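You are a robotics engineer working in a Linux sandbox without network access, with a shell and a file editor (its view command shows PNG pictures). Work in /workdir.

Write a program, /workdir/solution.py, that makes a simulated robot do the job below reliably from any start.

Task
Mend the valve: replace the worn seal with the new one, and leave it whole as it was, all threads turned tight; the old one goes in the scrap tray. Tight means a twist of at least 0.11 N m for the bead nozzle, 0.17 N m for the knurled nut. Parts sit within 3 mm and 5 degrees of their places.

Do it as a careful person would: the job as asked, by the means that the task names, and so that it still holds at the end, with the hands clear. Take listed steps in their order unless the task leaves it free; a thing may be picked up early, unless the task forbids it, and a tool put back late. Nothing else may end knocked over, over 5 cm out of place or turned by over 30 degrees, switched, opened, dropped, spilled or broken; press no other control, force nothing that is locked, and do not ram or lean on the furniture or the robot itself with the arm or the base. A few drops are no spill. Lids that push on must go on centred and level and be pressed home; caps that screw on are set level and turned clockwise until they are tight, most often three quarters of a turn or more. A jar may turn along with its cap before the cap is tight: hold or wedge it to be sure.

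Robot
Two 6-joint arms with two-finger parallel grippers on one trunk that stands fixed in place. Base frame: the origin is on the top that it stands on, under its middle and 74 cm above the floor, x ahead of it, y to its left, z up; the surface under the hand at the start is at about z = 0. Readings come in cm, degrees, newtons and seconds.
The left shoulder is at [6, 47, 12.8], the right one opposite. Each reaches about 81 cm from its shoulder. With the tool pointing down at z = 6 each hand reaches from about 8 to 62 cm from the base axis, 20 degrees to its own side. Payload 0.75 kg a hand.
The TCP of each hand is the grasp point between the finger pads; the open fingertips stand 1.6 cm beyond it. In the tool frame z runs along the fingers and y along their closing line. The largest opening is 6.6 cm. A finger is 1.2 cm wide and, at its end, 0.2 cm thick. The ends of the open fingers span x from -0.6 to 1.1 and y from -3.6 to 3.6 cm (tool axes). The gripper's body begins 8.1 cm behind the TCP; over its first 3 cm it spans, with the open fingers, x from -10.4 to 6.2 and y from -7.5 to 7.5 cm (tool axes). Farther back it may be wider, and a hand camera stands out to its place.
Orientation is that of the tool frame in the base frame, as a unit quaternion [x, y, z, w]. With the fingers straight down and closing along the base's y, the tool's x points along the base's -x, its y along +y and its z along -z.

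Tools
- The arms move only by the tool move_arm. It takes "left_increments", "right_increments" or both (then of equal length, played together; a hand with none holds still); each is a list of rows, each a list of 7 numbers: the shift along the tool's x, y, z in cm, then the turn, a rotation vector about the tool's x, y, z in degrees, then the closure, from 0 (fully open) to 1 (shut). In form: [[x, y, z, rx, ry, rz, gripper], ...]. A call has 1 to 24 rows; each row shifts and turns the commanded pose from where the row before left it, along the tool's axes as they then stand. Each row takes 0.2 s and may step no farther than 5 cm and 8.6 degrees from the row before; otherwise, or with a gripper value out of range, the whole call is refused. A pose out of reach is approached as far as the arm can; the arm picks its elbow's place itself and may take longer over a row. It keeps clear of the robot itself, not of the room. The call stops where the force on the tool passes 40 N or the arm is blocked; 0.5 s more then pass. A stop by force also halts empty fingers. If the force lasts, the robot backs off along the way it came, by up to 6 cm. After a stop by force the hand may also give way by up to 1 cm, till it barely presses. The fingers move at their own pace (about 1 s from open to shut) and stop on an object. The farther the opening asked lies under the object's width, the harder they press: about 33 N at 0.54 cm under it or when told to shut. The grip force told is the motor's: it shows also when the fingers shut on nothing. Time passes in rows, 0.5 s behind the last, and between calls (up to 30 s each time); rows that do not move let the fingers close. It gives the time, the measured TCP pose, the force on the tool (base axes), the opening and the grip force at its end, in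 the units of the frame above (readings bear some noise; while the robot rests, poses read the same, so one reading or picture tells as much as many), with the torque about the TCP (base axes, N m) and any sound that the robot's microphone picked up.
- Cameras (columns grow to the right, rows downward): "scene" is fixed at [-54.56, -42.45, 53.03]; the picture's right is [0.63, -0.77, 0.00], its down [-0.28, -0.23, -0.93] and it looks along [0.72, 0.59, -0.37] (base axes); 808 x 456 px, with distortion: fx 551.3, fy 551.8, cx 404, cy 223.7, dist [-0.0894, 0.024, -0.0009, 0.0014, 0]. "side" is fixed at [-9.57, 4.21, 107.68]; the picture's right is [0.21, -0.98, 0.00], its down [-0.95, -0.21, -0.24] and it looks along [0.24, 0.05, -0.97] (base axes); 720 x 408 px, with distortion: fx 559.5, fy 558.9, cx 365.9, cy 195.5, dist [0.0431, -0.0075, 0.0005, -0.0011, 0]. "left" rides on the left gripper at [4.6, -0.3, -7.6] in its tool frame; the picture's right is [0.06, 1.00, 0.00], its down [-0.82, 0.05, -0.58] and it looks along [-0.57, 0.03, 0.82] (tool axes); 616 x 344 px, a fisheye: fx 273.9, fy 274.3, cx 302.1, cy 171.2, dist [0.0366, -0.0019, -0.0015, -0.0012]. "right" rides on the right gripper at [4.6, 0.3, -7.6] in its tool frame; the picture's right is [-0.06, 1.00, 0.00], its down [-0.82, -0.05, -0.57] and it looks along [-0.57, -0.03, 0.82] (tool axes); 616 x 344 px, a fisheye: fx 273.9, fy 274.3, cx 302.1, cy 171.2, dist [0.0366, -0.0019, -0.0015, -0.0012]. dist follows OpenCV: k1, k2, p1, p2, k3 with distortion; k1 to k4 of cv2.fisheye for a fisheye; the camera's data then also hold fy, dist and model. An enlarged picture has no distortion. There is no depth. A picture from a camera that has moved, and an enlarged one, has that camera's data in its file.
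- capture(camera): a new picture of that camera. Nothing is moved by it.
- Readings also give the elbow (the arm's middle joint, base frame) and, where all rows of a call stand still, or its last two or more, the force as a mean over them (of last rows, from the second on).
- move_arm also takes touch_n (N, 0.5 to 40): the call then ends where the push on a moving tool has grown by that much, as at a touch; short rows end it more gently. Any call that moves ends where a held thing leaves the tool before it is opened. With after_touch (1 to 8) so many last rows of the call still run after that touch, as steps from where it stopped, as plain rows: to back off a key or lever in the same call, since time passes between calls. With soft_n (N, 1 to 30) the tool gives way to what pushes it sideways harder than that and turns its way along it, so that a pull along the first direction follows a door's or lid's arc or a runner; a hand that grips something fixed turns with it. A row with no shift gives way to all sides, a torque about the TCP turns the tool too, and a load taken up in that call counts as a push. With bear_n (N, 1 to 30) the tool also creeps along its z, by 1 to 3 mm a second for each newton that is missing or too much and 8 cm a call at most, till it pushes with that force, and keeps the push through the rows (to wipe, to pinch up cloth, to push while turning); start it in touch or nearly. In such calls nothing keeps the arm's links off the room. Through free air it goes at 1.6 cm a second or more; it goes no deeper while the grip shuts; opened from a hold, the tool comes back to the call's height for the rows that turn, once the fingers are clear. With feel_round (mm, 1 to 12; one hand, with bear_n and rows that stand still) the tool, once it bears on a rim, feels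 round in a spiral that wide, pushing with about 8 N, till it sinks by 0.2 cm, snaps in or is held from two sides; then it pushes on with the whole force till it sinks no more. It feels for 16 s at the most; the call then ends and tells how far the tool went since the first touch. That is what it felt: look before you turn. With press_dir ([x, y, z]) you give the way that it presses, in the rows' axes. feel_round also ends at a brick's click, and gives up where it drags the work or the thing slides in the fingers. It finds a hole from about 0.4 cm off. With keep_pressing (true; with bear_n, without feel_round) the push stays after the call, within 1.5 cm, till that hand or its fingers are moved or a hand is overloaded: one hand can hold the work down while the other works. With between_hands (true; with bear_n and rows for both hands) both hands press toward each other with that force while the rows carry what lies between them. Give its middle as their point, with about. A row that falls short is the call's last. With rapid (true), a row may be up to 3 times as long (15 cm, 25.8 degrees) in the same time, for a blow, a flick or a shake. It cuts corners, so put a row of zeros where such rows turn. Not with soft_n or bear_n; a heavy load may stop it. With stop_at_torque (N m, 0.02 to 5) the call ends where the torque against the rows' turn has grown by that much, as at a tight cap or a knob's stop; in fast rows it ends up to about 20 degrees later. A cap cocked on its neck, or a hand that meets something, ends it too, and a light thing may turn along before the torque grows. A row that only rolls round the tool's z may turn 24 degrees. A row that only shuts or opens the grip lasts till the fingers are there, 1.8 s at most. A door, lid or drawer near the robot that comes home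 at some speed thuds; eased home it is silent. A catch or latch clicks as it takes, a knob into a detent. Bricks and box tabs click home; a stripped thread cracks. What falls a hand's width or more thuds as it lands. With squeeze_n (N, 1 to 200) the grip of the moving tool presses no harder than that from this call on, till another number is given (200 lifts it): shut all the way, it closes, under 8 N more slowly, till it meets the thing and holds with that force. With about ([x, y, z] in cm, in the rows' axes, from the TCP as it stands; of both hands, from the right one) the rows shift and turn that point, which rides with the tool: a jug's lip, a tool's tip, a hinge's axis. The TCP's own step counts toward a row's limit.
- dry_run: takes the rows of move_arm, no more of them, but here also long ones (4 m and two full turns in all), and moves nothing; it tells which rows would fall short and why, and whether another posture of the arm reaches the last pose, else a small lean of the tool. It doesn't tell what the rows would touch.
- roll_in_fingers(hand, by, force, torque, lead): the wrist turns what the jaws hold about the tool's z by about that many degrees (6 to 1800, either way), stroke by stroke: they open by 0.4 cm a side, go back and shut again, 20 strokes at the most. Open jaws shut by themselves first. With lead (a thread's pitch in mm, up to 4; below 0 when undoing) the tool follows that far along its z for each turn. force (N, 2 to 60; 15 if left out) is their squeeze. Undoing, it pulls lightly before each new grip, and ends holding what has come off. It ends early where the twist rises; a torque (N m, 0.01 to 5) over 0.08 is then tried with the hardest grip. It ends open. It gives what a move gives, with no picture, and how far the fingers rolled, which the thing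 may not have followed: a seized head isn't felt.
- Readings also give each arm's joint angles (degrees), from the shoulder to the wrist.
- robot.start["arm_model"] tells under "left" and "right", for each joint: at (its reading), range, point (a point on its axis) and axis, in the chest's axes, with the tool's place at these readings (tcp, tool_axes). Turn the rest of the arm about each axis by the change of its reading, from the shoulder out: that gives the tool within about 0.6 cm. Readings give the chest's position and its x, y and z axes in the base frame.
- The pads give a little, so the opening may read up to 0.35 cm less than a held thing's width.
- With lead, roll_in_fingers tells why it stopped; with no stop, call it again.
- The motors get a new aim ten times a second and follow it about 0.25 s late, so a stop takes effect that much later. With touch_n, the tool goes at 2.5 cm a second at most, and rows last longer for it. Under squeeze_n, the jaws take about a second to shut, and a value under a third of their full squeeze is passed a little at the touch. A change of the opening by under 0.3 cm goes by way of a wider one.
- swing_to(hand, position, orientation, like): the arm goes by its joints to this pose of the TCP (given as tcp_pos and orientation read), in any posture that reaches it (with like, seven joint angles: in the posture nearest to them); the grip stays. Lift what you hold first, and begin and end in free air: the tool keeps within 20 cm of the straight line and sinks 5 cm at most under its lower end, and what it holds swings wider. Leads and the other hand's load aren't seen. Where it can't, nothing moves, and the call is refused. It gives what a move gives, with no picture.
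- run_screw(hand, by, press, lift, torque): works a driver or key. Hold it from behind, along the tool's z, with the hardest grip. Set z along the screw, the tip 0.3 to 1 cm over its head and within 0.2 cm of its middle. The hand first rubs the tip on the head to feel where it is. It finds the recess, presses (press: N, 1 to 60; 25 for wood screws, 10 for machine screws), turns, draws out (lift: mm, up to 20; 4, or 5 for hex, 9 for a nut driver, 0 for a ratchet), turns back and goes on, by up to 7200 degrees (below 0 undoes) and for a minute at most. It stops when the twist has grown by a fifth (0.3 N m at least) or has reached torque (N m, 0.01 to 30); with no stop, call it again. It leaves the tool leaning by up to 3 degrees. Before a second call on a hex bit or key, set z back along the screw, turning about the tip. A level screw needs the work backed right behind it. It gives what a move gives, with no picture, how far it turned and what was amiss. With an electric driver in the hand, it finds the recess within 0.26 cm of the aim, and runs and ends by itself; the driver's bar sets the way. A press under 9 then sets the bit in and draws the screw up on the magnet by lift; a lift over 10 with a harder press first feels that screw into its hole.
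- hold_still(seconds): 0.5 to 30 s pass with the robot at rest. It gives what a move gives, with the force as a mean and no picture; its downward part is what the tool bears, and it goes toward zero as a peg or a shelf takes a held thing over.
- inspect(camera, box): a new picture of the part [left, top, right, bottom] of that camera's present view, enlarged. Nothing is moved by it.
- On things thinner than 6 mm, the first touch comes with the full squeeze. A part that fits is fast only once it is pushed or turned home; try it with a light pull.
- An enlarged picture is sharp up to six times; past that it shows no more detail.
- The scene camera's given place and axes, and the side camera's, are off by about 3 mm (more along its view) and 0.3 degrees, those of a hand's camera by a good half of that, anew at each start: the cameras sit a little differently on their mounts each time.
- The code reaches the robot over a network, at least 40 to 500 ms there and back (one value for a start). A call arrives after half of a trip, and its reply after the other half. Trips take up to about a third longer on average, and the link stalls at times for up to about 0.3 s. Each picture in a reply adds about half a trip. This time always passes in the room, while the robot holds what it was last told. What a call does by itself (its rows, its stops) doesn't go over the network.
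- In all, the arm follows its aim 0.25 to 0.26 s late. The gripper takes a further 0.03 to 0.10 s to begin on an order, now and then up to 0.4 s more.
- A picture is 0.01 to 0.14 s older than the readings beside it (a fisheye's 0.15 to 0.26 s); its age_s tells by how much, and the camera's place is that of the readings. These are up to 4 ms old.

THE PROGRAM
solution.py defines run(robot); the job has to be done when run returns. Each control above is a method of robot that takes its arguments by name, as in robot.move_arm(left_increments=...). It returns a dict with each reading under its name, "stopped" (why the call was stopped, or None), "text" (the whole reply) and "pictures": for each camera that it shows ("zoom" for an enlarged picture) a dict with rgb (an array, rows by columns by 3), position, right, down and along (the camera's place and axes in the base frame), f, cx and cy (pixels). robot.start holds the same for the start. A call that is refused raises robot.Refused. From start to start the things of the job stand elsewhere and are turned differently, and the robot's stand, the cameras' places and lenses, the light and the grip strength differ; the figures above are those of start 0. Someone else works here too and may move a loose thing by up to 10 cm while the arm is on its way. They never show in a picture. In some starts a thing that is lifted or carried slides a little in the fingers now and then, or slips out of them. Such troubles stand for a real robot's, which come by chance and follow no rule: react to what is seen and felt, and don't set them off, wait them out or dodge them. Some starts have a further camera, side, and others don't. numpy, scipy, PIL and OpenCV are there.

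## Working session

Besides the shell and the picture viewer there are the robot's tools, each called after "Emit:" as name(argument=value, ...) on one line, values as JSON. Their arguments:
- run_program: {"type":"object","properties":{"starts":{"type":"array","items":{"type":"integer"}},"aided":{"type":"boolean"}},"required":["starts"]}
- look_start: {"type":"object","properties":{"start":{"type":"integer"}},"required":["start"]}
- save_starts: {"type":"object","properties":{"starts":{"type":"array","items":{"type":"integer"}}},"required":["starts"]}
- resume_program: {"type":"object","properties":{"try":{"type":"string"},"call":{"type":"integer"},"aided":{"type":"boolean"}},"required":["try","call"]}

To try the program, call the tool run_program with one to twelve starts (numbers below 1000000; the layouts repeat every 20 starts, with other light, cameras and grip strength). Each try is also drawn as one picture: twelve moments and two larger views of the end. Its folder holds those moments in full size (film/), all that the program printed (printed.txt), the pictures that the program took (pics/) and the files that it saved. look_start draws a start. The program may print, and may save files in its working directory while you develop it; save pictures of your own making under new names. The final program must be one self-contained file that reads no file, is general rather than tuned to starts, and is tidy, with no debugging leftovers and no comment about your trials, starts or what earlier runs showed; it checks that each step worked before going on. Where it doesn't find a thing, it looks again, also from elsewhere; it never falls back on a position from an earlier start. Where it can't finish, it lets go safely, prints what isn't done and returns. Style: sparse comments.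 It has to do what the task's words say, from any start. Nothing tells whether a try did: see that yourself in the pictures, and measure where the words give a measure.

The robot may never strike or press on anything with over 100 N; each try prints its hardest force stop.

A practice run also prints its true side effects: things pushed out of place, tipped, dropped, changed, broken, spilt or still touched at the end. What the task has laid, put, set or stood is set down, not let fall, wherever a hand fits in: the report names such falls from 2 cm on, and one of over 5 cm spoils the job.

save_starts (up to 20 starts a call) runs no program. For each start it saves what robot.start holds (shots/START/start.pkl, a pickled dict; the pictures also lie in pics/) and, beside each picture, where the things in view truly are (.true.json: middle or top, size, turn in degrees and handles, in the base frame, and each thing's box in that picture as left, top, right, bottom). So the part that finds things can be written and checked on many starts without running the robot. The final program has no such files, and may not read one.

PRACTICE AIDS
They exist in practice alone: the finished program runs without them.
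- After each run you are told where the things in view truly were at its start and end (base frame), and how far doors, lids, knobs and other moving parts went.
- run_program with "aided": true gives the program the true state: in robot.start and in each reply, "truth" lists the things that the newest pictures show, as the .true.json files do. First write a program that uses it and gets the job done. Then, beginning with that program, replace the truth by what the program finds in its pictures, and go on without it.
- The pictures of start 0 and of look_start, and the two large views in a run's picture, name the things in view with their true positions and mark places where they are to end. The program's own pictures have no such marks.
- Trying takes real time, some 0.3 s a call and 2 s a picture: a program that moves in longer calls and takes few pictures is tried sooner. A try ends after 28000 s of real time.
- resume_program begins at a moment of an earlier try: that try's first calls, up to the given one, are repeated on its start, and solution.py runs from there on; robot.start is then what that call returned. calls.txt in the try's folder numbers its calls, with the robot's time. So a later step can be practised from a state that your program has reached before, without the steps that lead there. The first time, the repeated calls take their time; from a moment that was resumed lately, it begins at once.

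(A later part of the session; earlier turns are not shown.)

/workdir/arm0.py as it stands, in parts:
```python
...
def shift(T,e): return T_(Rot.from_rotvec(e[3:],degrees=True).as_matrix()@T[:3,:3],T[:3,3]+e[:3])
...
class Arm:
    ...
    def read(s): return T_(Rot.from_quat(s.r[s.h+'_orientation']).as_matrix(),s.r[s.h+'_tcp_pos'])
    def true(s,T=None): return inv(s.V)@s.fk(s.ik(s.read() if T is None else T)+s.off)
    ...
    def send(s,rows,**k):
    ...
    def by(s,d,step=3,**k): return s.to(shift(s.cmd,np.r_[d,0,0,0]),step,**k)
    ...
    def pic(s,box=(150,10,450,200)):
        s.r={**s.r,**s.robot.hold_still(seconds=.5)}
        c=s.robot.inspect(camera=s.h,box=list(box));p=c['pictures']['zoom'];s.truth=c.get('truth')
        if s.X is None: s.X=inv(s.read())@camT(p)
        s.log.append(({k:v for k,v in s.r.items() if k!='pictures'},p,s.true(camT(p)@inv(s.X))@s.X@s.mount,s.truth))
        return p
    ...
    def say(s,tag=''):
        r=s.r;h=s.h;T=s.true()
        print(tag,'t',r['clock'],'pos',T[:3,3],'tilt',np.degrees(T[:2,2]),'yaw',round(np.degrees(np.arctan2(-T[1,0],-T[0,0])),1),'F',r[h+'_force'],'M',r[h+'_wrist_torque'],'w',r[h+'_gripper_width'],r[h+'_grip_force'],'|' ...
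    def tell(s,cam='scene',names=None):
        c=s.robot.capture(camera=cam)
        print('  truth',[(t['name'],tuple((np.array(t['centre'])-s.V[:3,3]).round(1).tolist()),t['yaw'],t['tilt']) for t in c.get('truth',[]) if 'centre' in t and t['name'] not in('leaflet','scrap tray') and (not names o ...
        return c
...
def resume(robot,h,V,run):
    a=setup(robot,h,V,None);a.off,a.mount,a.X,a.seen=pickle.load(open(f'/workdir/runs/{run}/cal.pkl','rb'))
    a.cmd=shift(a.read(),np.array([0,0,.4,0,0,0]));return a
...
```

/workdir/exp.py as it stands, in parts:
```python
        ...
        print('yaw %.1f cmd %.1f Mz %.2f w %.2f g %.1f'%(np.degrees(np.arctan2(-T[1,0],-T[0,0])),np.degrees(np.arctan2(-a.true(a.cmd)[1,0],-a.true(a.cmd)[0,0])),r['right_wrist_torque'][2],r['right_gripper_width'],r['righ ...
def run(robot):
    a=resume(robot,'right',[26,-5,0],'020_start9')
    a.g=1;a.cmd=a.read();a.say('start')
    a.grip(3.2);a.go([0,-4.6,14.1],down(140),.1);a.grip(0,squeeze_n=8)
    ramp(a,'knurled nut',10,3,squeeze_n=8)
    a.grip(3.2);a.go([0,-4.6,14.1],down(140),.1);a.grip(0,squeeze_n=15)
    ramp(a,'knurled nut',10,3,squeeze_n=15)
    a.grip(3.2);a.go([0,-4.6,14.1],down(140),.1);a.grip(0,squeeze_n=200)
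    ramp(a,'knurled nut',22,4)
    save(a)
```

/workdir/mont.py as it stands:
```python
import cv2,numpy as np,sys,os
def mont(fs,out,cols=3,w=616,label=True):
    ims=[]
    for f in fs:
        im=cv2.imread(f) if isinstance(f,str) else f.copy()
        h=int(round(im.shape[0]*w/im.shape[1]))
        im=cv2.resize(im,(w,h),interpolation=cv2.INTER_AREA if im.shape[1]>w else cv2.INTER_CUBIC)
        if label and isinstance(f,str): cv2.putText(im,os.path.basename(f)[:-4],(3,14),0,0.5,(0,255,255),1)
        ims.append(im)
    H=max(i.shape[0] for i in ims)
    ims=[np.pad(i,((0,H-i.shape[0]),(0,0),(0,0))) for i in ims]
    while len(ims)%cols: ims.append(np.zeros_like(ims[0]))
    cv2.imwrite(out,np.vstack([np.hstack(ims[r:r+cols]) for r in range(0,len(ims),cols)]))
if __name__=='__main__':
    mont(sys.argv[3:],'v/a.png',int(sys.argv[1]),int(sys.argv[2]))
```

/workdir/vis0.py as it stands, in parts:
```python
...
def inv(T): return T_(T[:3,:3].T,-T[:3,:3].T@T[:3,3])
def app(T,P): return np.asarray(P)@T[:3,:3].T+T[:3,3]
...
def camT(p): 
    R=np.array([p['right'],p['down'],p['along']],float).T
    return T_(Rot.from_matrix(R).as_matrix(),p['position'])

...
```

View /workdir/v/a.png

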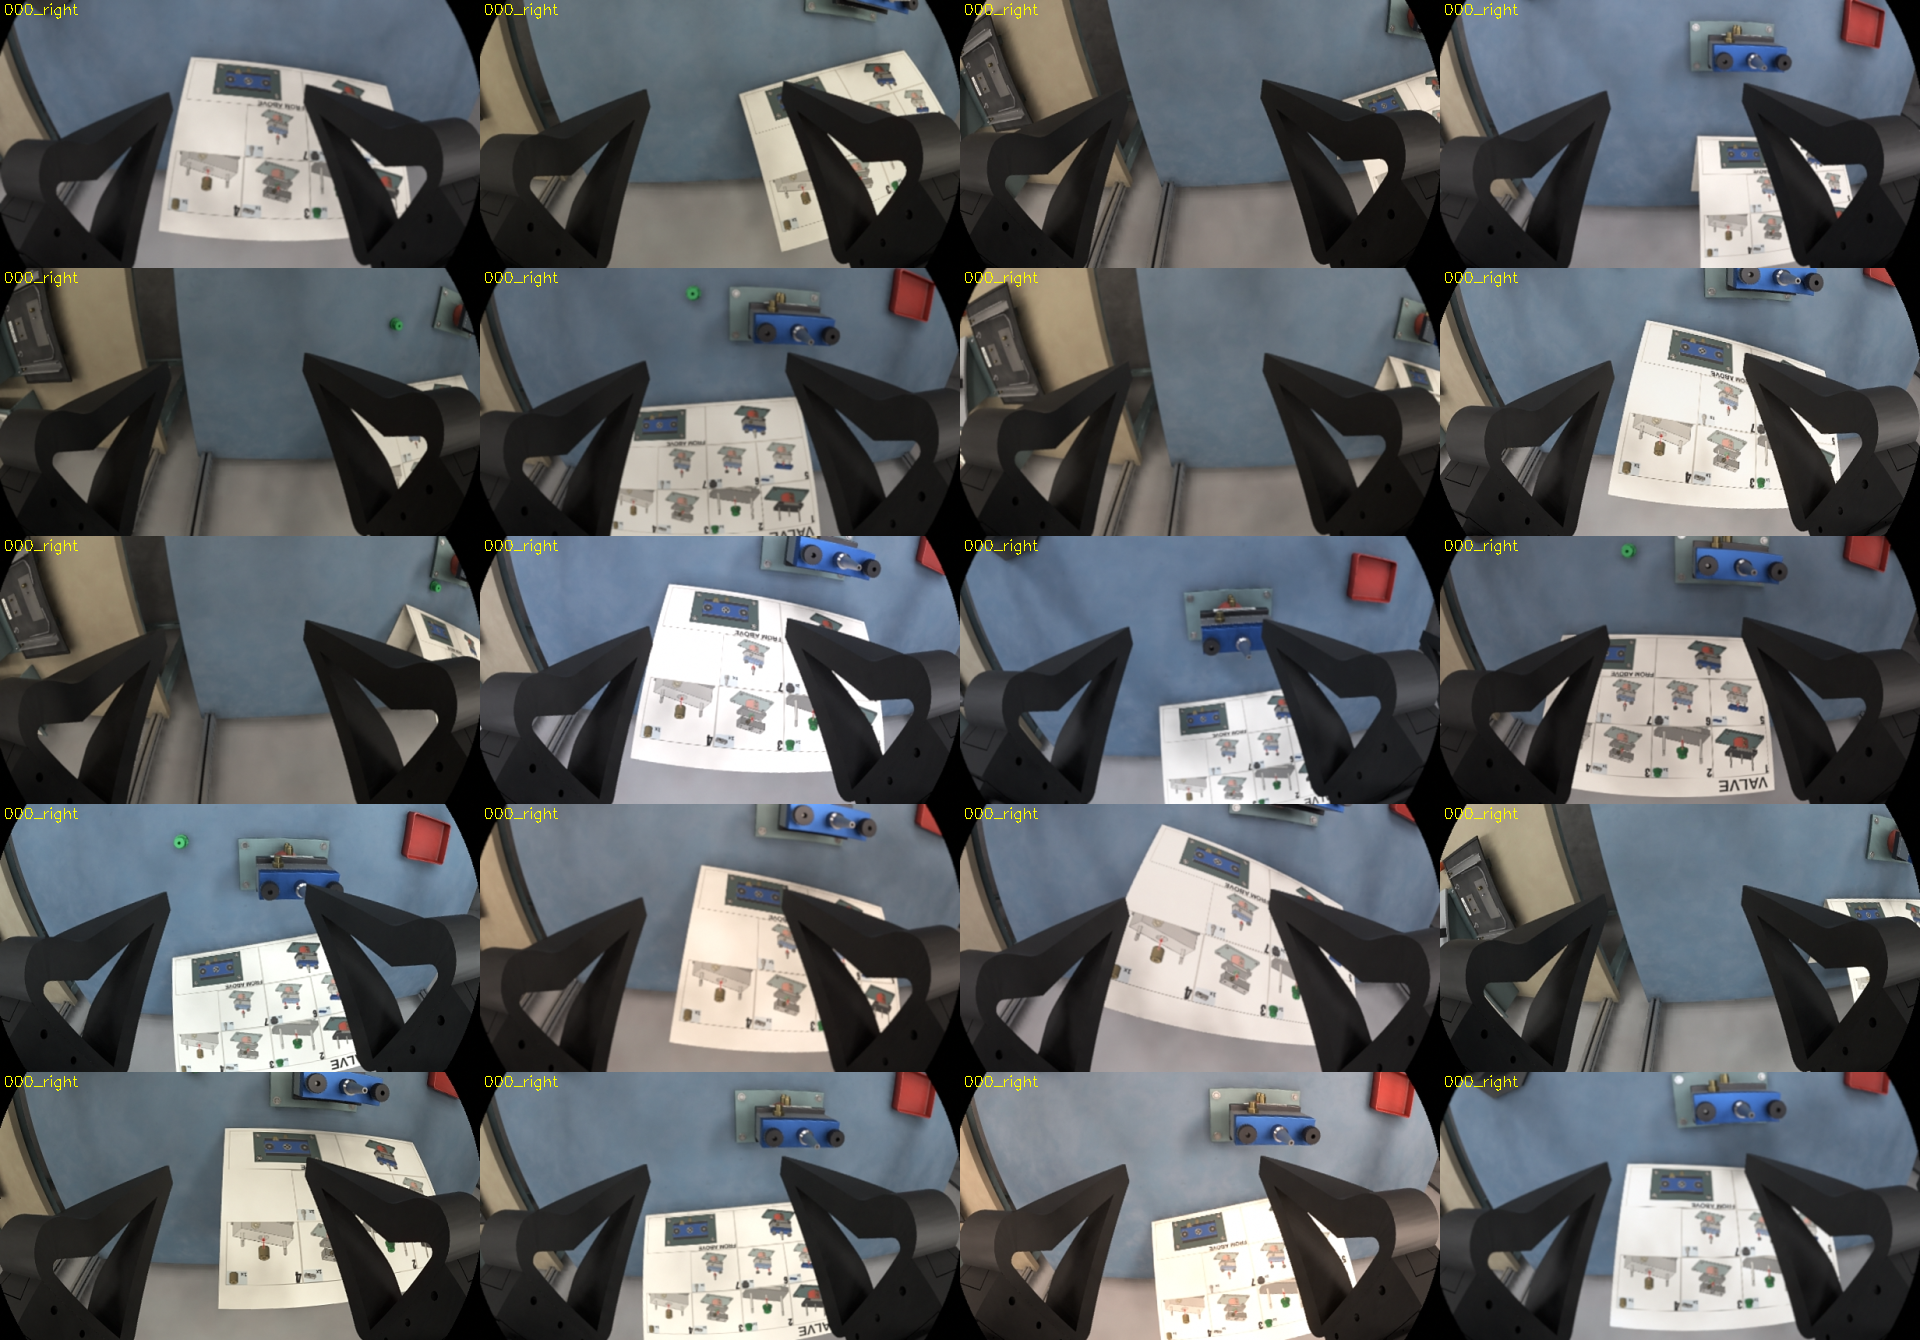

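```bash
cd /workdir; cat > t6.py <<'EOF'
import pickle,json,numpy as np,cv2
from vis0 import *
np.set_printoptions(suppress=True,linewidth=200,precision=2)
def pj(p,P):
    Q=app(inv(camT(p)),P);d=np.array(p.get('dist',[0]*5),float)
    K=np.array([[p['f'],0,p['cx']],[0,p.get('fy',p['f']),p['cy']],[0,0,1]])
    return cv2.projectPoints(Q,np.zeros(3),np.zeros(3),K,d)[0][:,0]
for i in range(20):
    s=pickle.load(open(f'shots/{i}/start.pkl','rb'))
    if i==0: print(s.keys(),{k:(v if k!='rgb' else v.shape) for k,v in s['pictures']['right'].items()}, s['arm_model']['right'])
    T={}
    for c in('scene','side','left','right'):
        for t in json.load(open(f'shots/{i}/pics/000_{c}.true.json'))['things']:
            if 'centre' in t: T[t['name']]=t
    V=np.array(T['bead nozzle']['centre'])*[1,1,0];S=np.array(T['seal']['centre']);L=T['leaflet']
    a=np.radians(L['yaw']+90);n=np.array([np.cos(a),np.sin(a)]);front=np.array(L['centre'][:2])-n*9.65
    print(i,'V',V[:2],'seal-V',(S-V)[:2],'seal to leaflet %.1f valve to leaflet %.1f'%((front-S[:2])@n,(front-V[:2])@n),L['size'],'L',s['left_tcp_pos'],'R',s['right_tcp_pos'], s['left_orientation'],s['right_orientation'])
EOF
python3 t6.py
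```

```text
dict_keys(['stopped', 'text', 'clock', 'left_tcp_pos', 'left_orientation', 'left_force', 'left_wrist_torque', 'left_gripper_width', 'left_grip_force', 'left_joint angles', 'left_elbow', 'right_tcp_pos', 'right_orientation', 'right_force', 'right_wrist_torque', 'right_gripper_width', 'right_grip_force', 'right_joint angles', 'right_elbow', 'chest position', 'chest axes', 'pictures', 'arm_model']) {'position': array([22.72, -8.92, 39.66]), 'right': array([ 0.06,  1.  , -0.01]), 'down': array([ 0.82, -0.04,  0.57]), 'along': array([ 0.57, -0.04, -0.82]), 'f': 273.9, 'cx': 302.1, 'cy': 171.2, 'fy': 274.3, 'dist': array([ 0.04, -0.  , -0.  , -0.  ]), 'model': 'fisheye', 'age_s': 0.163, 'rgb': (344, 616, 3)} {'at': [60.5, 22.61, 0.0, 40.28, -0.01, 118.07, 60.25], 'range': [[-175.0, 175.0], [-104.0, 70.0], [0.0, 0.0], [2.0, 178.0], [-175.0, 175.0], [-105.0, 126.0], [-175.0, 175.0]], 'point': [[6.0, -47.0, -4.8], [6.0, -47.0, 0.0], [6.0, -47.0, 0.0], [14.39, -32.18, 25.41], [23.15, -16.69, 34.53], [27.53, -8.94, 39.09], [27.45, -9.09, 28.61]], 'axis': [[0.0, 0.0, 1.0], [-0.8704, 0.4924, 0.0], [0.0, 0.0, 0.0], [-0.8704, 0.4924, 0.0], [0.4383, 0.7747, 0.4558], [-0.8703, 0.4925, -0.0002], [-0.008, -0.0145, -0.9999]], 'slides': [False, False, False, False, False, False, False], 'tcp': [27.38, -9.23, 19.11], 'tool_axes': [[-1.0, -0.0035, 0.0073], [-0.0036, 0.9999, -0.0145], [-0.0072, -0.0145, -0.9999]]}
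0 V [16.  0.] seal-V [  1.2 -24.7] seal to leaflet 14.1 valve to leaflet 19.6 [42.0, 19.3, 26.5] L [30.74, 17.51, 31.96] R [27.38, -9.23, 31.93] [0.001, 1.0, 0.005, -0.004] [-0.002, 1.0, -0.007, -0.003]
1 V [ 26. -10.] seal-V [ -3.3 -13.5] seal to leaflet 21.9 valve to leaflet 15.0 [42.0, 19.3, 26.5] L [30.07, 47.07, 32.49] R [34.29, -35.99, 32.09] [0.0, 1.0, 0.0, -0.006] [-0.001, 1.0, -0.003, -0.005]
2 V [26.  0.] seal-V [-9.4 -5.9] seal to leaflet 26.3 valve to leaflet 15.6 [42.0, 19.3, 26.5] L [26.1, 12.42, 31.9] R [30.07, -46.93, 32.51] [0.003, 1.0, 0.007, -0.004] [-0.003, 1.0, 0.001, -0.006]Traceback (most recent call last):
  File "/workdir/t6.py", line 15, in <module>
    V=np.array(T['bead nozzle']['centre'])*[1,1,0];S=np.array(T['seal']['centre']);L=T['leaflet']
                                                                                     ~^^^^^^^^^^^
KeyError: 'leaflet'
```

```bash
cd /workdir; python3 mont.py 4 480 $(for i in $(seq 0 19); do echo shots/$i/pics/000_scene.png; done)
```

```text
(no output)
```

View /workdir/v/a.png

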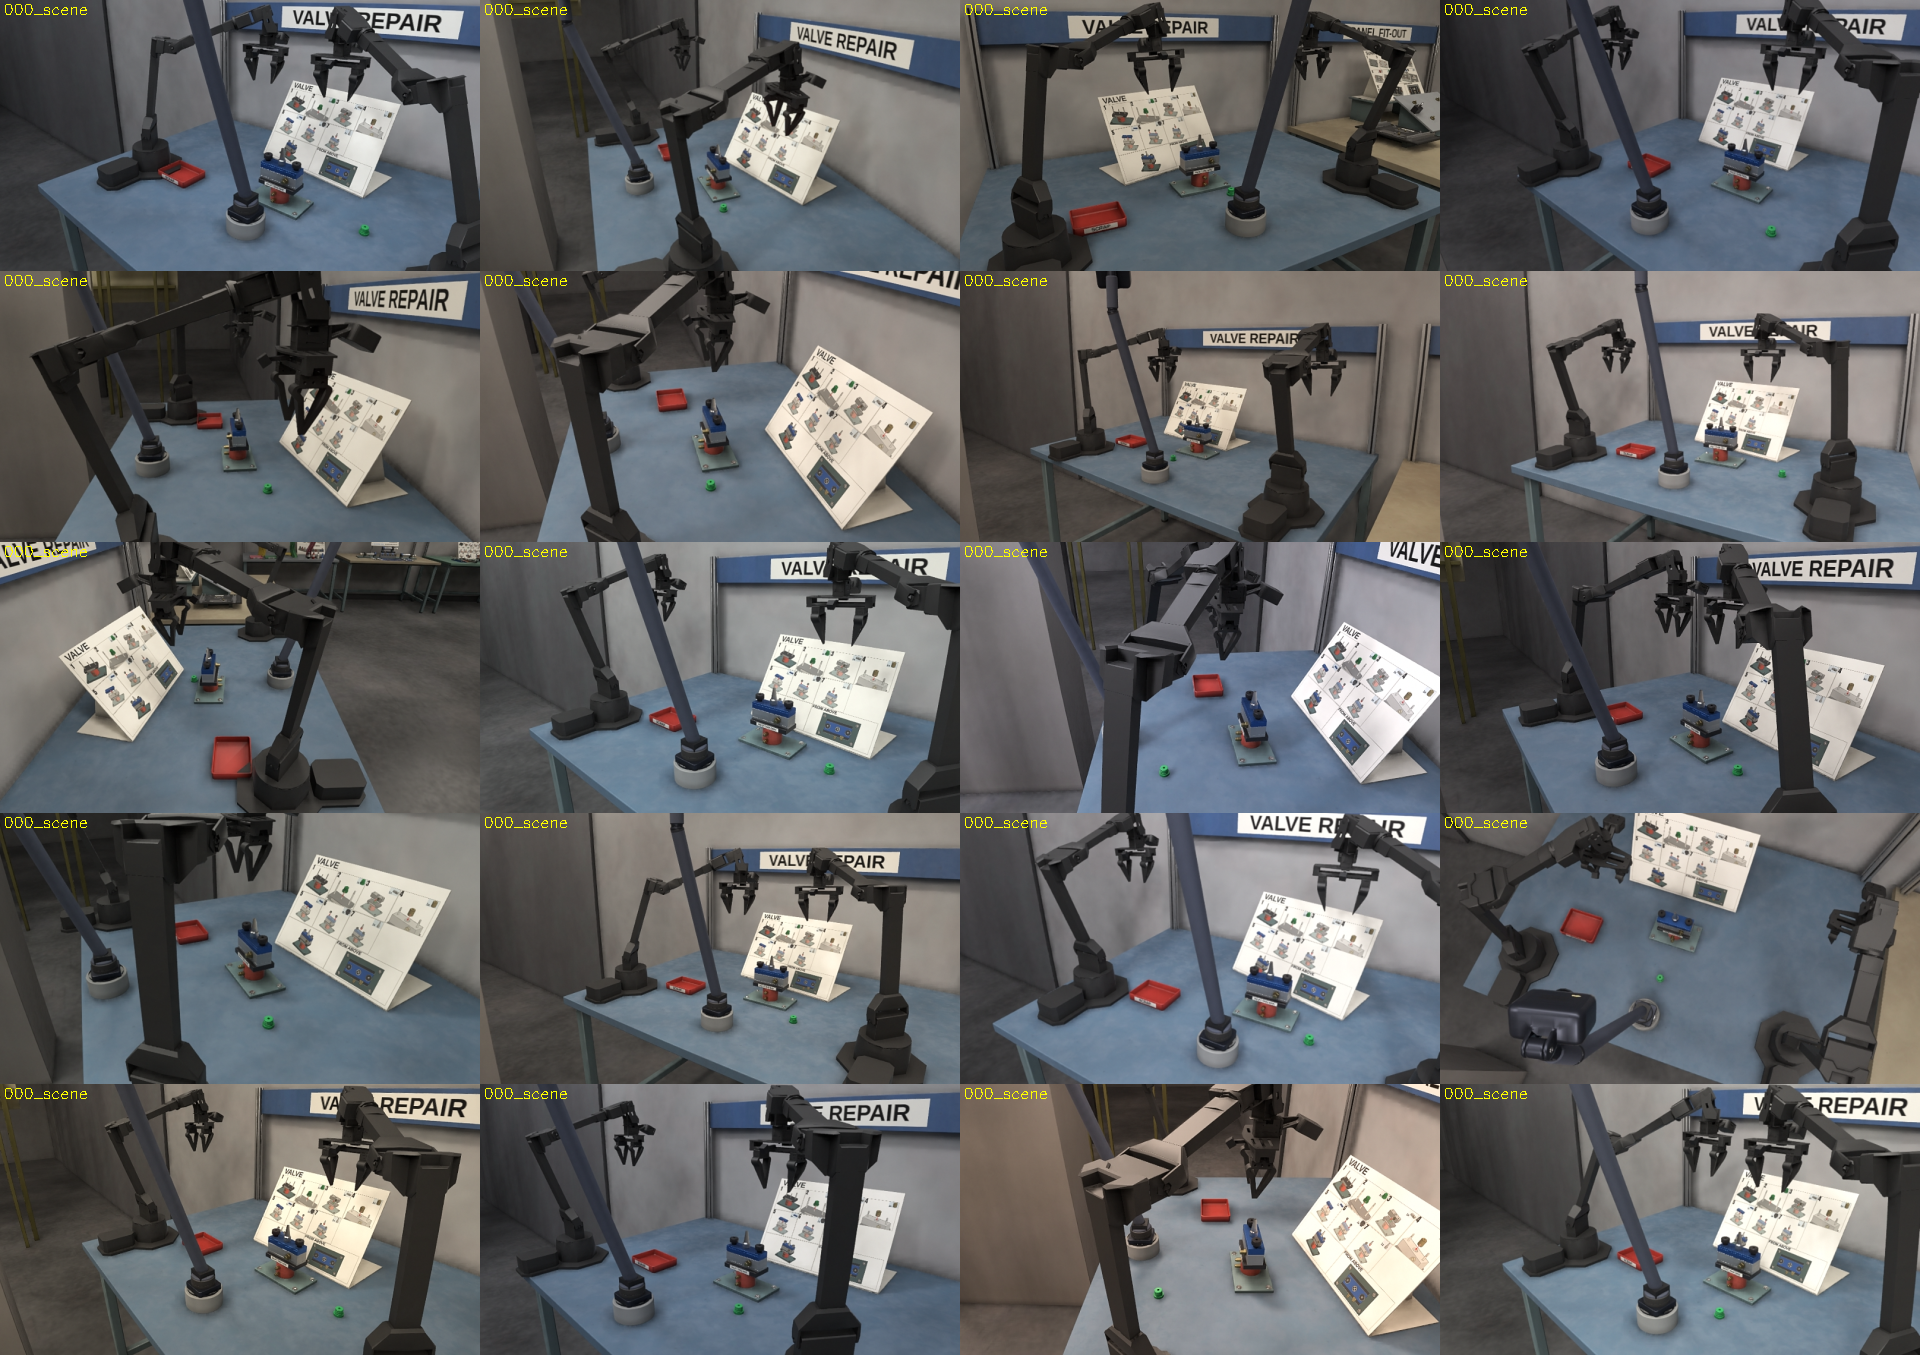

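```bash
cd /workdir; cat > t6.py <<'EOF'
import pickle,json,numpy as np,cv2
from vis0 import *
np.set_printoptions(suppress=True,linewidth=220,precision=2)
def pj(p,P):
    Q=app(inv(camT(p)),P);d=np.array(p.get('dist',[0]*5),float)
    K=np.array([[p['f'],0,p['cx']],[0,p.get('fy',p['f']),p['cy']],[0,0,1]])
    return cv2.projectPoints(Q,np.zeros(3),np.zeros(3),K,d)[0][:,0]
def col(p,P):
    uv=np.round(pj(p,np.array(P,float))).astype(int);h,w=p['rgb'].shape[:2];ok=(uv[:,0]>=0)&(uv[:,0]<w)&(uv[:,1]>=0)&(uv[:,1]<h)
    c=np.log(p['rgb'][uv[ok,1],uv[ok,0]].astype(float)+4);return np.c_[c[:,0]-c[:,1],c[:,2]-c[:,1],c[:,1]]
TR={}
for i in range(20):
    s=pickle.load(open(f'shots/{i}/start.pkl','rb'))
    T={}
    for c in('scene','side','left','right'):
        for t in json.load(open(f'shots/{i}/pics/000_{c}.true.json'))['things']:
            if 'centre' in t: T[t['name']]=t
    TR[i]=T
    V=np.array(T['bead nozzle']['centre'])*[1,1,0];S=np.array(T['seal']['centre']);L=T.get('leaflet')
    if L:
        a=np.radians(L['yaw']+90);n=np.array([np.cos(a),np.sin(a)]);front=np.array(L['centre'][:2])-n*9.65
        print(i,'V',V[:2],'seal-V',(S-V)[:2],'seal to leaflet %.1f valve to leaflet %.1f'%((front-S[:2])@n,(front-V[:2])@n),L['centre'],L['yaw'],'L',s['left_tcp_pos'],'R',s['right_tcp_pos'])
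    for c in('scene','side'):
        p=s['pictures'][c]
        G=np.array([(x,y,0) for x in range(5,40,2) for y in range(-35,36,2)]);C=col(p,G);C=C[C[:,1]-C[:,0]>np.median(C[:,1]-C[:,0])];t=np.median(C,0)
        f=lambda P:np.median(col(p,P),0)-t
        u=p['position'][:2]-V[:2];u=np.r_[u/np.linalg.norm(u),0]
        print('   ',c[:2],'table',t,'blue',f([V+[x,y,11.9] for x in(-1.3,1.3) for y in(-2.3,2.3)]),'red',f([V+2.7*u+[0,0,z] for z in(1.5,2,2.5)]),'teal',f([V+[x,y,.8] for x in(-4,4) for y in(-5,0,5)]),'green',f([S,S+[0,0,.3]]),'tray',f([np.array(T['scrap tray']['centre'])+[x,y,0] for x in(-2,2) for y in(-3,3)]))
pickle.dump(TR,open('truth20.pkl','wb'))
EOF
python3 t6.py
```

```text
0 V [16.  0.] seal-V [  1.2 -24.7] seal to leaflet 14.1 valve to leaflet 19.6 [45.8, 0.5, 13.3] -100.0 L [30.74, 17.51, 31.96] R [27.38, -9.23, 31.93]
    sc table [-0.19  0.17  4.75] blue [-0.02  0.14 -0.82] red [ 0.88 -0.24 -0.86] teal [ 0.05 -0.14 -0.  ] green [-0.88 -0.72  0.34] tray [ 1.17 -0.24 -0.84]
    si table [-0.14  0.15  4.71] blue [-0.35  0.38 -0.15] red [ 0.29 -0.24 -0.49] teal [ 0.04 -0.13 -0.27] green [-0.74 -0.67  0.37] tray [ 0.9  -0.2  -0.42]
1 V [ 26. -10.] seal-V [ -3.3 -13.5] seal to leaflet 21.9 valve to leaflet 15.0 [51.0, -7.8, 13.3] -74.0 L [30.07, 47.07, 32.49] R [34.29, -35.99, 32.09]
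    sc table [-0.15  0.1   4.79] blue [-0.03  0.11 -0.84] red [ 0.9  -0.26 -1.15] teal [ 0.01 -0.12 -0.14] green [-1.16 -0.77 -0.18] tray [ 0.2  -0.16 -1.1 ]
    si table [-0.16  0.1   4.84] blue [-0.34  0.4  -0.33] red [ 0.39 -0.59 -0.79] teal [ 0.07 -0.07 -0.13] green [-0.65 -0.62  0.38] tray [ 1.   -0.2  -0.58]
2 V [26.  0.] seal-V [-9.4 -5.9] seal to leaflet 26.3 valve to leaflet 15.6 [51.2, 3.7, 13.3] -74.0 L [26.1, 12.42, 31.9] R [30.07, -46.93, 32.51]
    sc table [-0.13  0.08  4.6 ] blue [-0.12  0.26 -0.52] red [ 0.95 -0.3  -0.79] teal [ 0.02 -0.16 -0.26] green [-1.15 -0.84 -0.16] tray [ 1.29 -0.29 -0.86]
    si table [-0.18  0.14  4.75] blue [-0.36  0.4  -0.2 ] red [ 0.24 -0.4  -0.15] teal [-0.01 -0.12 -0.28] green [-0.77 -0.67 -0.04] tray [ 0.98 -0.19 -0.65]
    sc table [-0.17  0.18  4.66] blue [-0.03  0.12 -0.37] red [ 0.92 -0.28 -0.73] teal [ 0.03 -0.15 -0.09] green [-0.82 -0.71  0.38] tray [ 1.25 -0.25 -0.87]
    si table [-0.12  0.15  4.92] blue [-0.32  0.38 -0.39] red [ 0.41 -0.17 -0.35] teal [ 0.01 -0.11 -0.29] green [-0.66 -0.63  0.22] tray [ 0.9  -0.19 -0.47]
4 V [26.  5.] seal-V [  6.2 -20.2] seal to leaflet 15.8 valve to leaflet 17.7 [55.5, -2.3, 13.3] -78.0 L [28.6, 20.87, 32.0] R [30.06, -46.92, 32.49]
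    sc table [-0.13  0.08  4.74] blue [-0.05  0.19 -0.66] red [ 0.88 -0.25 -1.16] teal [ 0.01 -0.13 -0.15] green [-0.77 -0.68  0.21] tray [ 0.95 -0.19 -0.7 ]
    si table [-0.14  0.07  4.72] blue [-0.33  0.4  -0.37] red [ 0.55 -0.33 -0.79] teal [-0.11  0.08 -0.27] green [-0.72 -0.64  0.32] tray [ 1.04 -0.21 -0.6 ]
5 V [ 31. -10.] seal-V [ -4.  -14.7] seal to leaflet 23.1 valve to leaflet 18.3 [59.7, -23.1, 13.3] -87.0 L [30.06, 47.03, 32.49] R [28.53, -20.89, 31.99]
    sc table [-0.12  0.1   4.84] blue [-0.05  0.11 -0.69] red [ 0.9  -0.31 -1.06] teal [ 0.01 -0.14 -0.22] green [-0.69 -0.63  0.24] tray [ 1.1  -0.22 -0.74]
    si table [-0.11  0.13  4.63] blue [-0.34  0.41 -0.3 ] red [ 0.14 -0.08 -0.43] teal [ 0.02 -0.12 -0.18] green [-0.92 -0.78  0.07] tray [ 0.84 -0.18 -0.4 ]
6 V [31.  5.] seal-V [-13.2   2.3] seal to leaflet 23.7 valve to leaflet 10.3 [52.3, 16.4, 13.3] -96.0 L [27.73, 22.04, 32.0] R [30.06, -46.96, 32.51]
    sc table [-0.09  0.07  4.73] blue [-0.2   0.36 -0.69] red [ 0.74 -0.24 -0.9 ] teal [ 0.   -0.14 -0.49] green [-0.84 -0.72 -0.45] tray [ 1.2  -0.23 -0.91]
    si table [-0.1   0.09  4.73] blue [-0.34  0.4  -0.55] red [ 0.49 -0.21 -0.57] teal [ 0.01 -0.08 -0.16] green [-0.75 -0.67  0.17] tray [ 1.09 -0.22 -0.59]
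7 V [26. -5.] seal-V [ -4.1 -24.1] seal to leaflet 10.9 valve to leaflet 13.6 [49.7, -6.6, 13.3] -106.0 L [30.07, 46.98, 32.53] R [29.95, -18.7, 32.02]
    sc table [-0.12  0.11  4.91] blue [ 0.1  -0.   -0.22] red [ 0.88 -0.29 -0.69] teal [ 0.03 -0.13 -0.1 ] green [-0.75 -0.64  0.24] tray [ 1.23 -0.26 -0.9 ]
    si table [-0.11  0.11  4.93] blue [-0.34  0.4  -0.26] red [ 0.48 -0.28 -0.51] teal [ 0.04 -0.05 -0.11] green [-1.15 -0.81  0.11] tray [ 0.94 -0.2  -0.54]
8 V [26.  5.] seal-V [ 6.9 -6.3] seal to leaflet 6.8 valve to leaflet 14.8 [51.7, 9.2, 13.3] -101.0 L [30.59, 28.56, 32.09] R [30.07, -46.96, 32.54]
    sc table [-0.14  0.1   4.78] blue [-0.06  0.17 -0.8 ] red [ 0.82 -0.29 -1.22] teal [ 0.03 -0.14 -0.1 ] green [-0.78 -0.67  0.19] tray [ 0.89 -0.2  -0.44]
    si table [-0.14  0.11  4.73] blue [-0.35  0.4  -0.19] red [ 0.55 -0.35 -0.8 ] teal [ 0.06 -0.1  -0.38] green [-2.   -1.31 -0.31] tray [ 0.97 -0.2  -0.47]
9 V [26. -5.] seal-V [ -3.7 -18.8] seal to leaflet 12.4 valve to leaflet 11.0 [46.2, -10.1, 13.3] -97.0 L [30.05, 46.98, 32.53] R [28.52, -20.85, 32.08]
    sc table [-0.19  0.14  4.87] blue [-0.28  0.38 -0.71] red [ 0.93 -0.27 -0.82] teal [ 0.02 -0.14 -0.25] green [-0.79 -0.68  0.06] tray [ 1.19 -0.23 -0.76]
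    si table [-0.17  0.18  4.82] blue [-0.33  0.37 -0.2 ] red [ 0.16 -0.12 -0.49] teal [ 0.01 -0.13 -0.02] green [-0.6  -0.6   0.39] tray [ 0.85 -0.18 -0.39]
    sc table [-0.16  0.19  4.87] blue [-0.15  0.27 -0.79] red [ 0.69 -0.19 -0.96] teal [ 0.03 -0.13 -0.14] green [-1.01 -0.7  -0.27] tray [ 1.1  -0.21 -0.77]
    si table [-0.16  0.19  4.85] blue [-0.34  0.39 -0.57] red [ 0.75 -0.19 -0.69] teal [ 0.   -0.13 -0.37] green [-1.07 -0.77  0.12] tray [ 1.02 -0.2  -0.54]
11 V [26.  0.] seal-V [ -1.3 -16.5] seal to leaflet 16.6 valve to leaflet 15.9 [51.1, -12.5, 13.3] -92.0 L [25.74, 13.14, 32.0] R [27.47, -9.0, 31.94]
    sc table [-0.15  0.15  4.69] blue [-0.12  0.22 -0.86] red [ 0.91 -0.25 -0.98] teal [ 0.   -0.14  0.02] green [-0.87 -0.69 -0.16] tray [ 1.19 -0.24 -0.74]
    si table [-0.13  0.1   4.73] blue [-0.34  0.4  -0.32] red [ 0.66 -0.24 -0.57] teal [ 0.05 -0.13 -0.29] green [-2.52 -1.33 -0.28] tray [ 1.01 -0.21 -0.57]
12 V [ 36. -10.] seal-V [ -5.2 -18.7] seal to leaflet 25.3 valve to leaflet 17.2 [63.7, -13.3, 13.3] -81.0 L [30.06, 47.01, 32.52] R [29.73, -19.04, 32.08]
    sc table [-0.16  0.1   4.79] blue [-0.09  0.19 -0.96] red [ 0.89 -0.29 -1.1 ] teal [-0.   -0.13 -0.18] green [-0.76 -0.64 -0.17] tray [ 1.11 -0.21 -0.76]
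    si table [-0.17  0.13  4.77] blue [-0.31  0.36 -0.41] red [ 0.13 -0.14 -0.25] teal [ 0.   -0.08 -0.18] green [-0.68 -0.65  0.25] tray [ 0.83 -0.18 -0.38]
13 V [26. -5.] seal-V [-10.8 -13.8] seal to leaflet 21.8 valve to leaflet 13.3 [49.4, -3.8, 13.3] -99.0 L [27.01, 10.17, 31.97] R [29.77, -19.0, 32.06]
    sc table [-0.12  0.08  4.87] blue [-0.1   0.28 -0.52] red [ 0.89 -0.26 -0.82] teal [ 0.04 -0.14 -0.01] green [-0.88 -0.74 -0.15] tray [ 1.13 -0.24 -0.75]
    si table [-0.1   0.07  4.8 ] blue [-0.34  0.39 -0.32] red [ 0.76 -0.23 -0.73] teal [ 0.01 -0.07 -0.15] green [-0.62 -0.6   0.34] tray [ 0.93 -0.2  -0.53]
14 V [21. -5.] seal-V [ -6.3 -13.6] seal to leaflet 14.7 valve to leaflet 13.1 [44.1, -7.9, 13.3] -109.0 L [30.05, 47.02, 32.47] R [30.06, -18.5, 32.03]
    sc table [-0.17  0.15  4.91] blue [-0.21  0.35 -0.53] red [ 0.91 -0.26 -0.83] teal [ 0.02 -0.13 -0.11] green [-0.72 -0.63  0.15] tray [ 1.25 -0.25 -0.81]
    si table [-0.23  0.2   4.92] blue [-0.35  0.38 -0.25] red [ 0.39 -0.19 -0.47] teal [ 0.02 -0.11 -0.2 ] green [-0.63 -0.6   0.39] tray [ 0.96 -0.18 -0.5 ]
15 V [31.  0.] seal-V [-17.4  -0.4] seal to leaflet 32.2 valve to leaflet 14.9 [55.5, 2.9, 13.3] -90.0 L [29.62, 19.36, 32.03] R [30.05, -46.98, 32.47]
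    sc table [-0.13  0.12  4.75] blue [-0.34  0.4  -0.45] red [ 0.76 -0.28 -0.66] teal [-0.06  0.03 -0.35] green [-0.59 -0.6   0.39] tray [ 1.06 -0.22 -0.6 ]
    si table [-0.15  0.11  4.84] blue [-0.34  0.33  0.23] red [-0.32  0.33  0.17] teal [ 0.05 -0.14 -0.26] green [-2.62 -2.22 -0.68] tray [ 0.78 -0.16 -0.29]
16 V [26. -5.] seal-V [ -2.9 -21.2] seal to leaflet 11.7 valve to leaflet 9.2 [44.9, -0.8, 13.3] -91.0 L [30.06, 47.05, 32.48] R [29.95, -18.76, 32.04]
    sc table [-0.11  0.05  4.82] blue [-0.12  0.28 -0.55] red [ 0.89 -0.28 -0.87] teal [ 0.02 -0.14 -0.03] green [-0.88 -0.74 -0.22] tray [ 1.2  -0.25 -0.79]
    si table [-0.16  0.08  4.72] blue [-0.34  0.39 -0.4 ] red [ 0.78 -0.23 -0.62] teal [ 0.01 -0.09 -0.19] green [-1.07 -0.83  0.07] tray [ 0.95 -0.19 -0.49]
17 V [ 31. -10.] seal-V [-12.   -7.8] seal to leaflet 32.3 valve to leaflet 20.0 [61.0, -19.0, 13.3] -88.0 L [30.06, 47.03, 32.5] R [27.32, -22.48, 32.07]
    sc table [-0.17  0.16  4.75] blue [-0.12  0.26 -0.57] red [ 0.89 -0.26 -0.9 ] teal [ 0.03 -0.14 -0.24] green [-0.88 -0.69 -0.22] tray [ 1.23 -0.25 -0.81]
    si table [-0.1   0.11  4.72] blue [-0.32  0.37 -0.52] red [ 0.19 -0.34 -0.43] teal [ 0.03 -0.05  0.02] green [-0.75 -0.65  0.23] tray [ 0.94 -0.2  -0.52]
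18 V [ 31. -10.] seal-V [-24.3  -9.3] seal to leaflet 44.5 valve to leaflet 18.9 [60.2, -10.6, 13.3] -79.0 L [30.05, 46.96, 32.45] R [28.21, -21.35, 32.08]
    sc table [-0.04  0.04  5.01] blue [-0.03  0.13 -0.59] red [ 0.87 -0.25 -1.14] teal [ 0.01 -0.12 -0.15] green [-0.98 -0.8  -0.35] tray [ 1.03 -0.22 -0.74]
    si table [-0.14  0.08  4.84] blue [-0.33  0.4  -0.46] red [ 0.3  -0.42 -0.55] teal [-0.1   0.11 -0.19] green [-0.5  -0.53  0.4 ] tray [ 0.96 -0.21 -0.57]
19 V [26. -5.] seal-V [-14.2  -4.8] seal to leaflet 27.0 valve to leaflet 13.6 [49.5, -4.8, 13.3] -98.0 L [27.45, 8.93, 31.94] R [25.69, -13.08, 32.03]
    sc table [-0.16  0.11  4.91] blue [-0.14  0.3  -0.7 ] red [ 0.92 -0.27 -0.75] teal [ 0.02 -0.14 -0.17] green [-0.81 -0.68  0.2 ] tray [ 0.11  0.02 -0.67]
    si table [-0.19  0.12  4.74] blue [-0.32  0.38 -0.5 ] red [ 0.17 -0.1  -0.63] teal [ 0.03 -0.13 -0.14] green [-0.58 -0.58  0.43] tray [ 0.16 -0.15 -0.83]
```

```bash
cd /workdir; cat > t7.py <<'EOF'
import cv2,numpy as np
fs=['runs/013_start9/pics/386_zoom.png','runs/013_start9/pics/436_zoom.png','runs/018_start9/pics/540_zoom.png','runs/018_start9/pics/554_zoom.png']
rows=[]
for f in fs:
    im=cv2.imread(f);c=np.log(cv2.GaussianBlur(im[...,::-1].astype(np.float32),(0,0),1.2)+4)
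    F=np.dstack([c[...,0]-c[...,1],c[...,2]-c[...,1],c[...,1]])
    m=F[...,1]-F[...,0];t=np.median(F[(m>.25)&(m<.6)],0);F-=t;print(t)
    g=lambda x,k:cv2.applyColorMap(np.clip(128+x*k,0,255).astype(np.uint8),cv2.COLORMAP_TURBO)
    rows.append(np.hstack([im,g(F[...,0],300),g(F[...,1],300),g(F[...,2],100)]))
cv2.imwrite('v/a.png',cv2.resize(np.vstack(rows),None,fx=.72,fy=.72,interpolation=cv2.INTER_AREA))
EOF
python3 t7.py
```

```text
[-0.15049934  0.1698575   5.0262485 ]
[-0.15012598  0.1726911   4.8608418 ]
[-0.15139723  0.18314505  4.8170705 ]
[-0.15058422  0.1770997   4.8030033 ]
```

View /workdir/v/a.png

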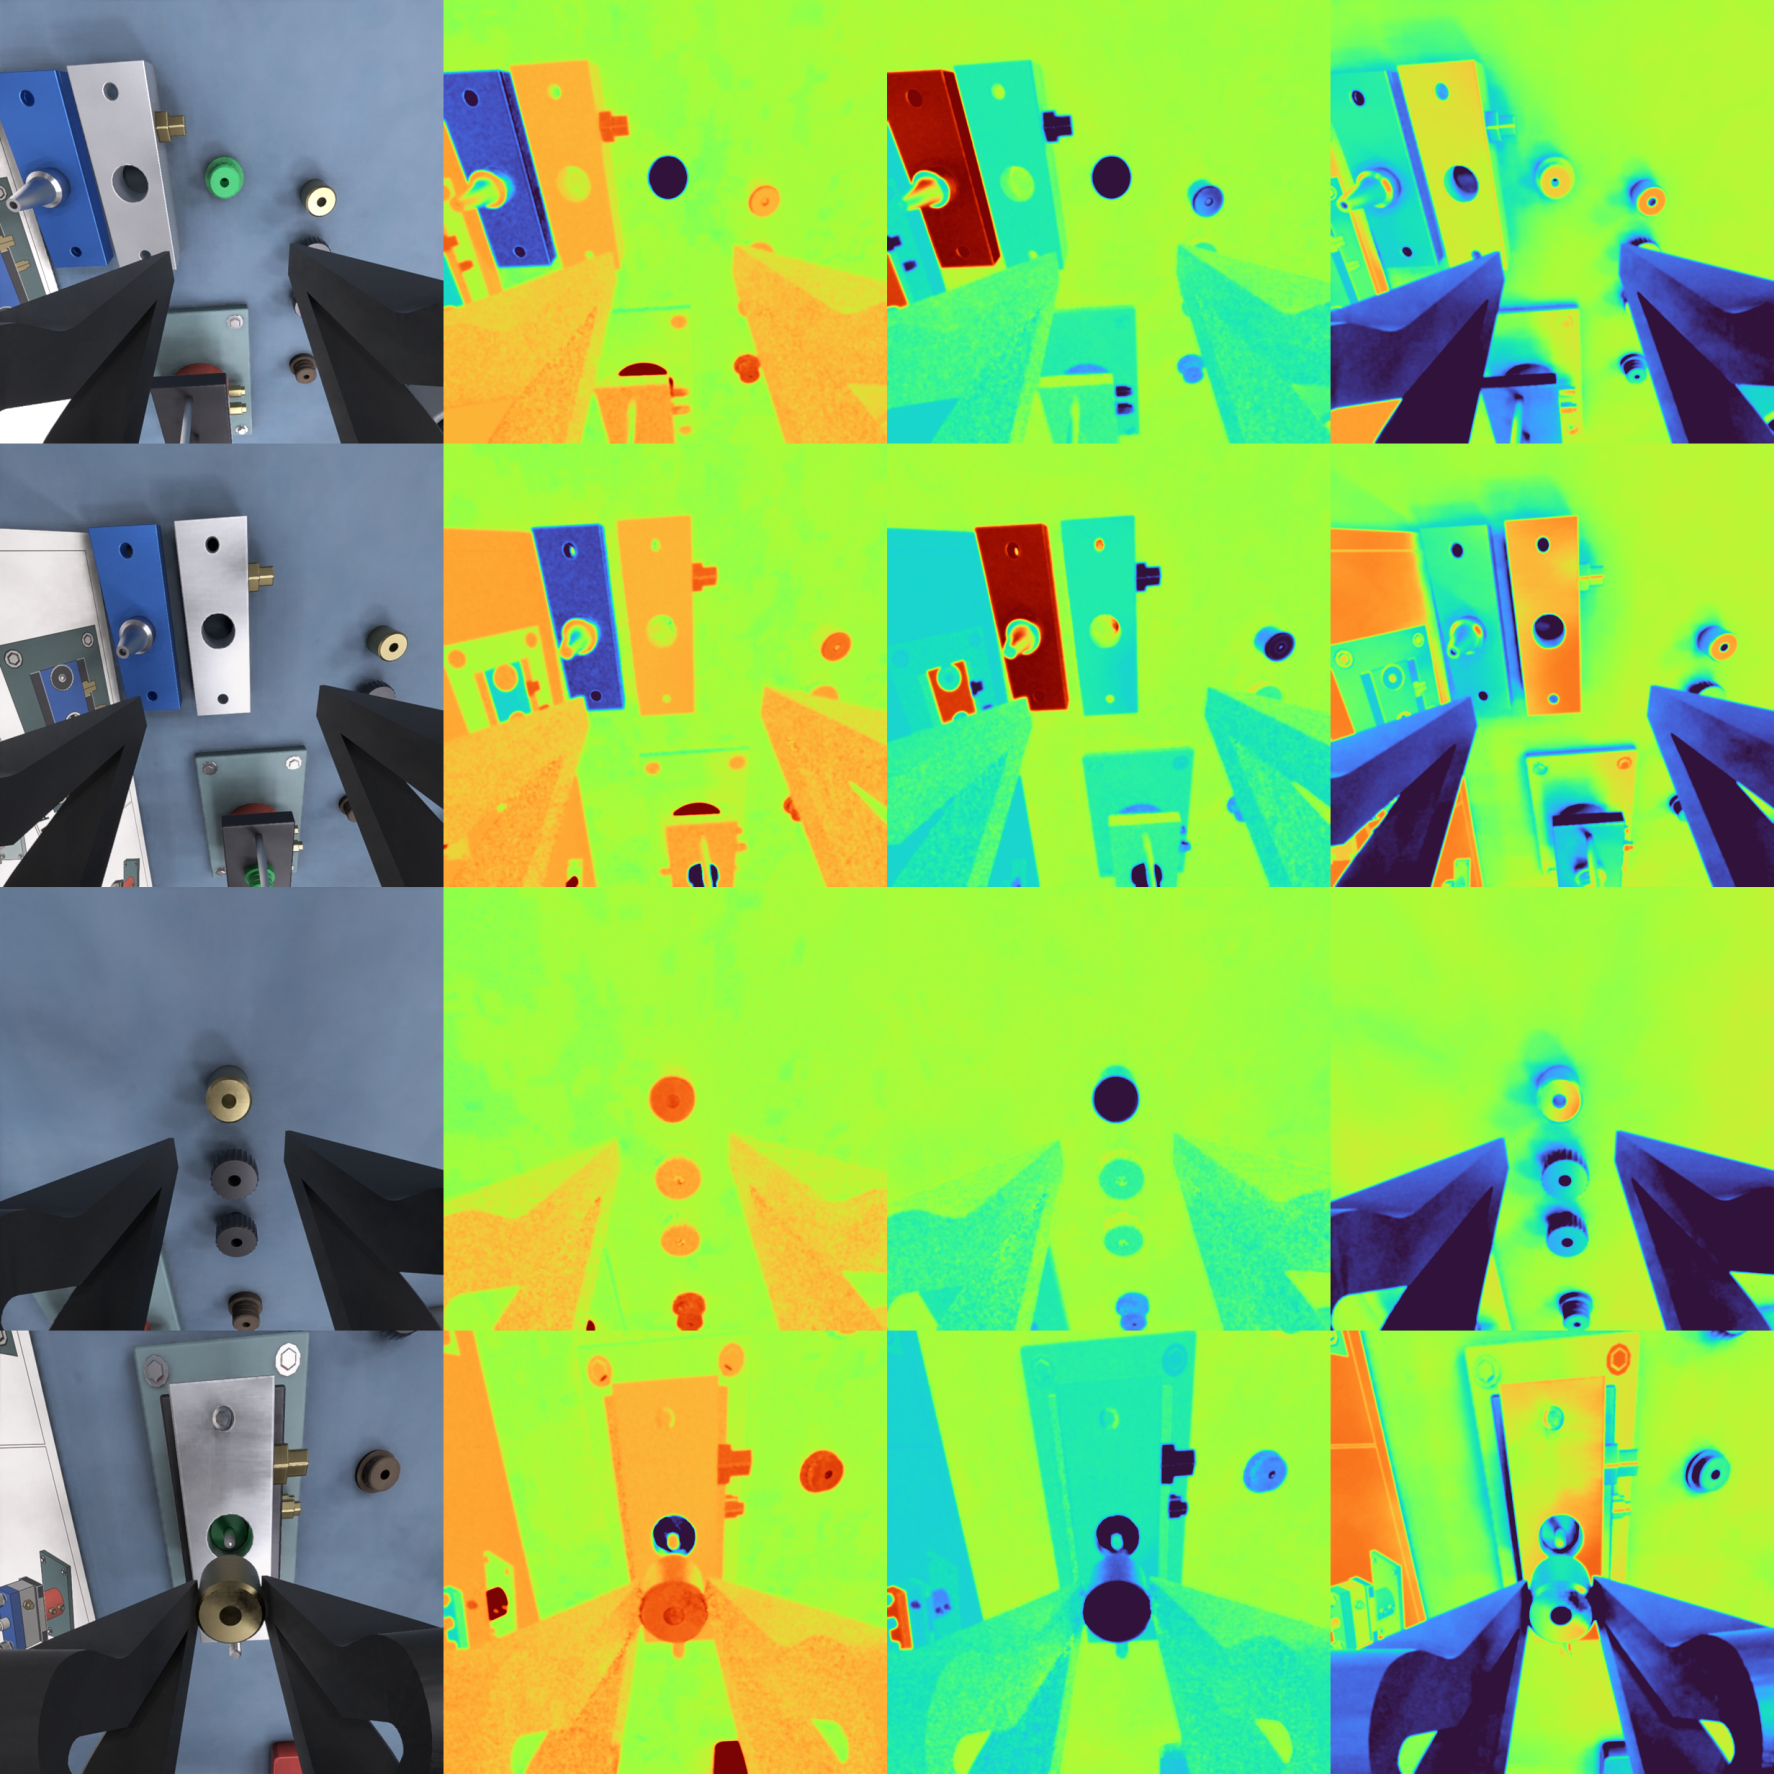

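```bash
cd /workdir; python3 - <<'EOF'
s=open('exp.py').read()
i=s.index('def run(')
s=s[:i]+'''def run(robot):
    a=resume(robot,'right',[26,-5,0],'014_start9')
    a.g=1;a.cmd=shift(a.read(),np.array([0,0,-.3,0,0,0]));a.say('start');a.tell(names=['hous'])
    for i in range(5):
        g=a.g;R=lambda *v:[float(x) for x in v]+[g]
        y=2+i
        a.send([R(0,0,0,0,0,y/2)]*2+[R(0,0,0,0,0,-y/2)]*4+[R(0,0,0,0,0,y/2)]*2);a.say('yaw');a.tell(names=['hous'])
        d=.3+.15*i
        a.send([R(0,d/2,0,0,0,0)]*2+[R(0,-d/2,0,0,0,0)]*4+[R(0,d/2,0,0,0,0)]*2);a.say('y');a.tell(names=['hous'])
        a.send([R(d/2,0,0,0,0,0)]*2+[R(-d/2,0,0,0,0,0)]*4+[R(d/2,0,0,0,0,0)]*2);a.say('x');a.tell(names=['hous'])
        if a.true()[2,3]<13.6: break
    for i in range(3): a.by([0,0,.7],touch_n=10);a.say('up');a.tell(names=['hous'])
    for b in ((60,0,556,250),(0,0,616,344),(200,0,400,120)):
        p=a.pic(b);print(b,p['rgb'].shape,p['f'],p['cx'],p['cy'])
'''
open('exp.py','w').write(s)
EOF
cat vis0.py arm0.py exp.py > solution.py
```

```text
(no output)
```

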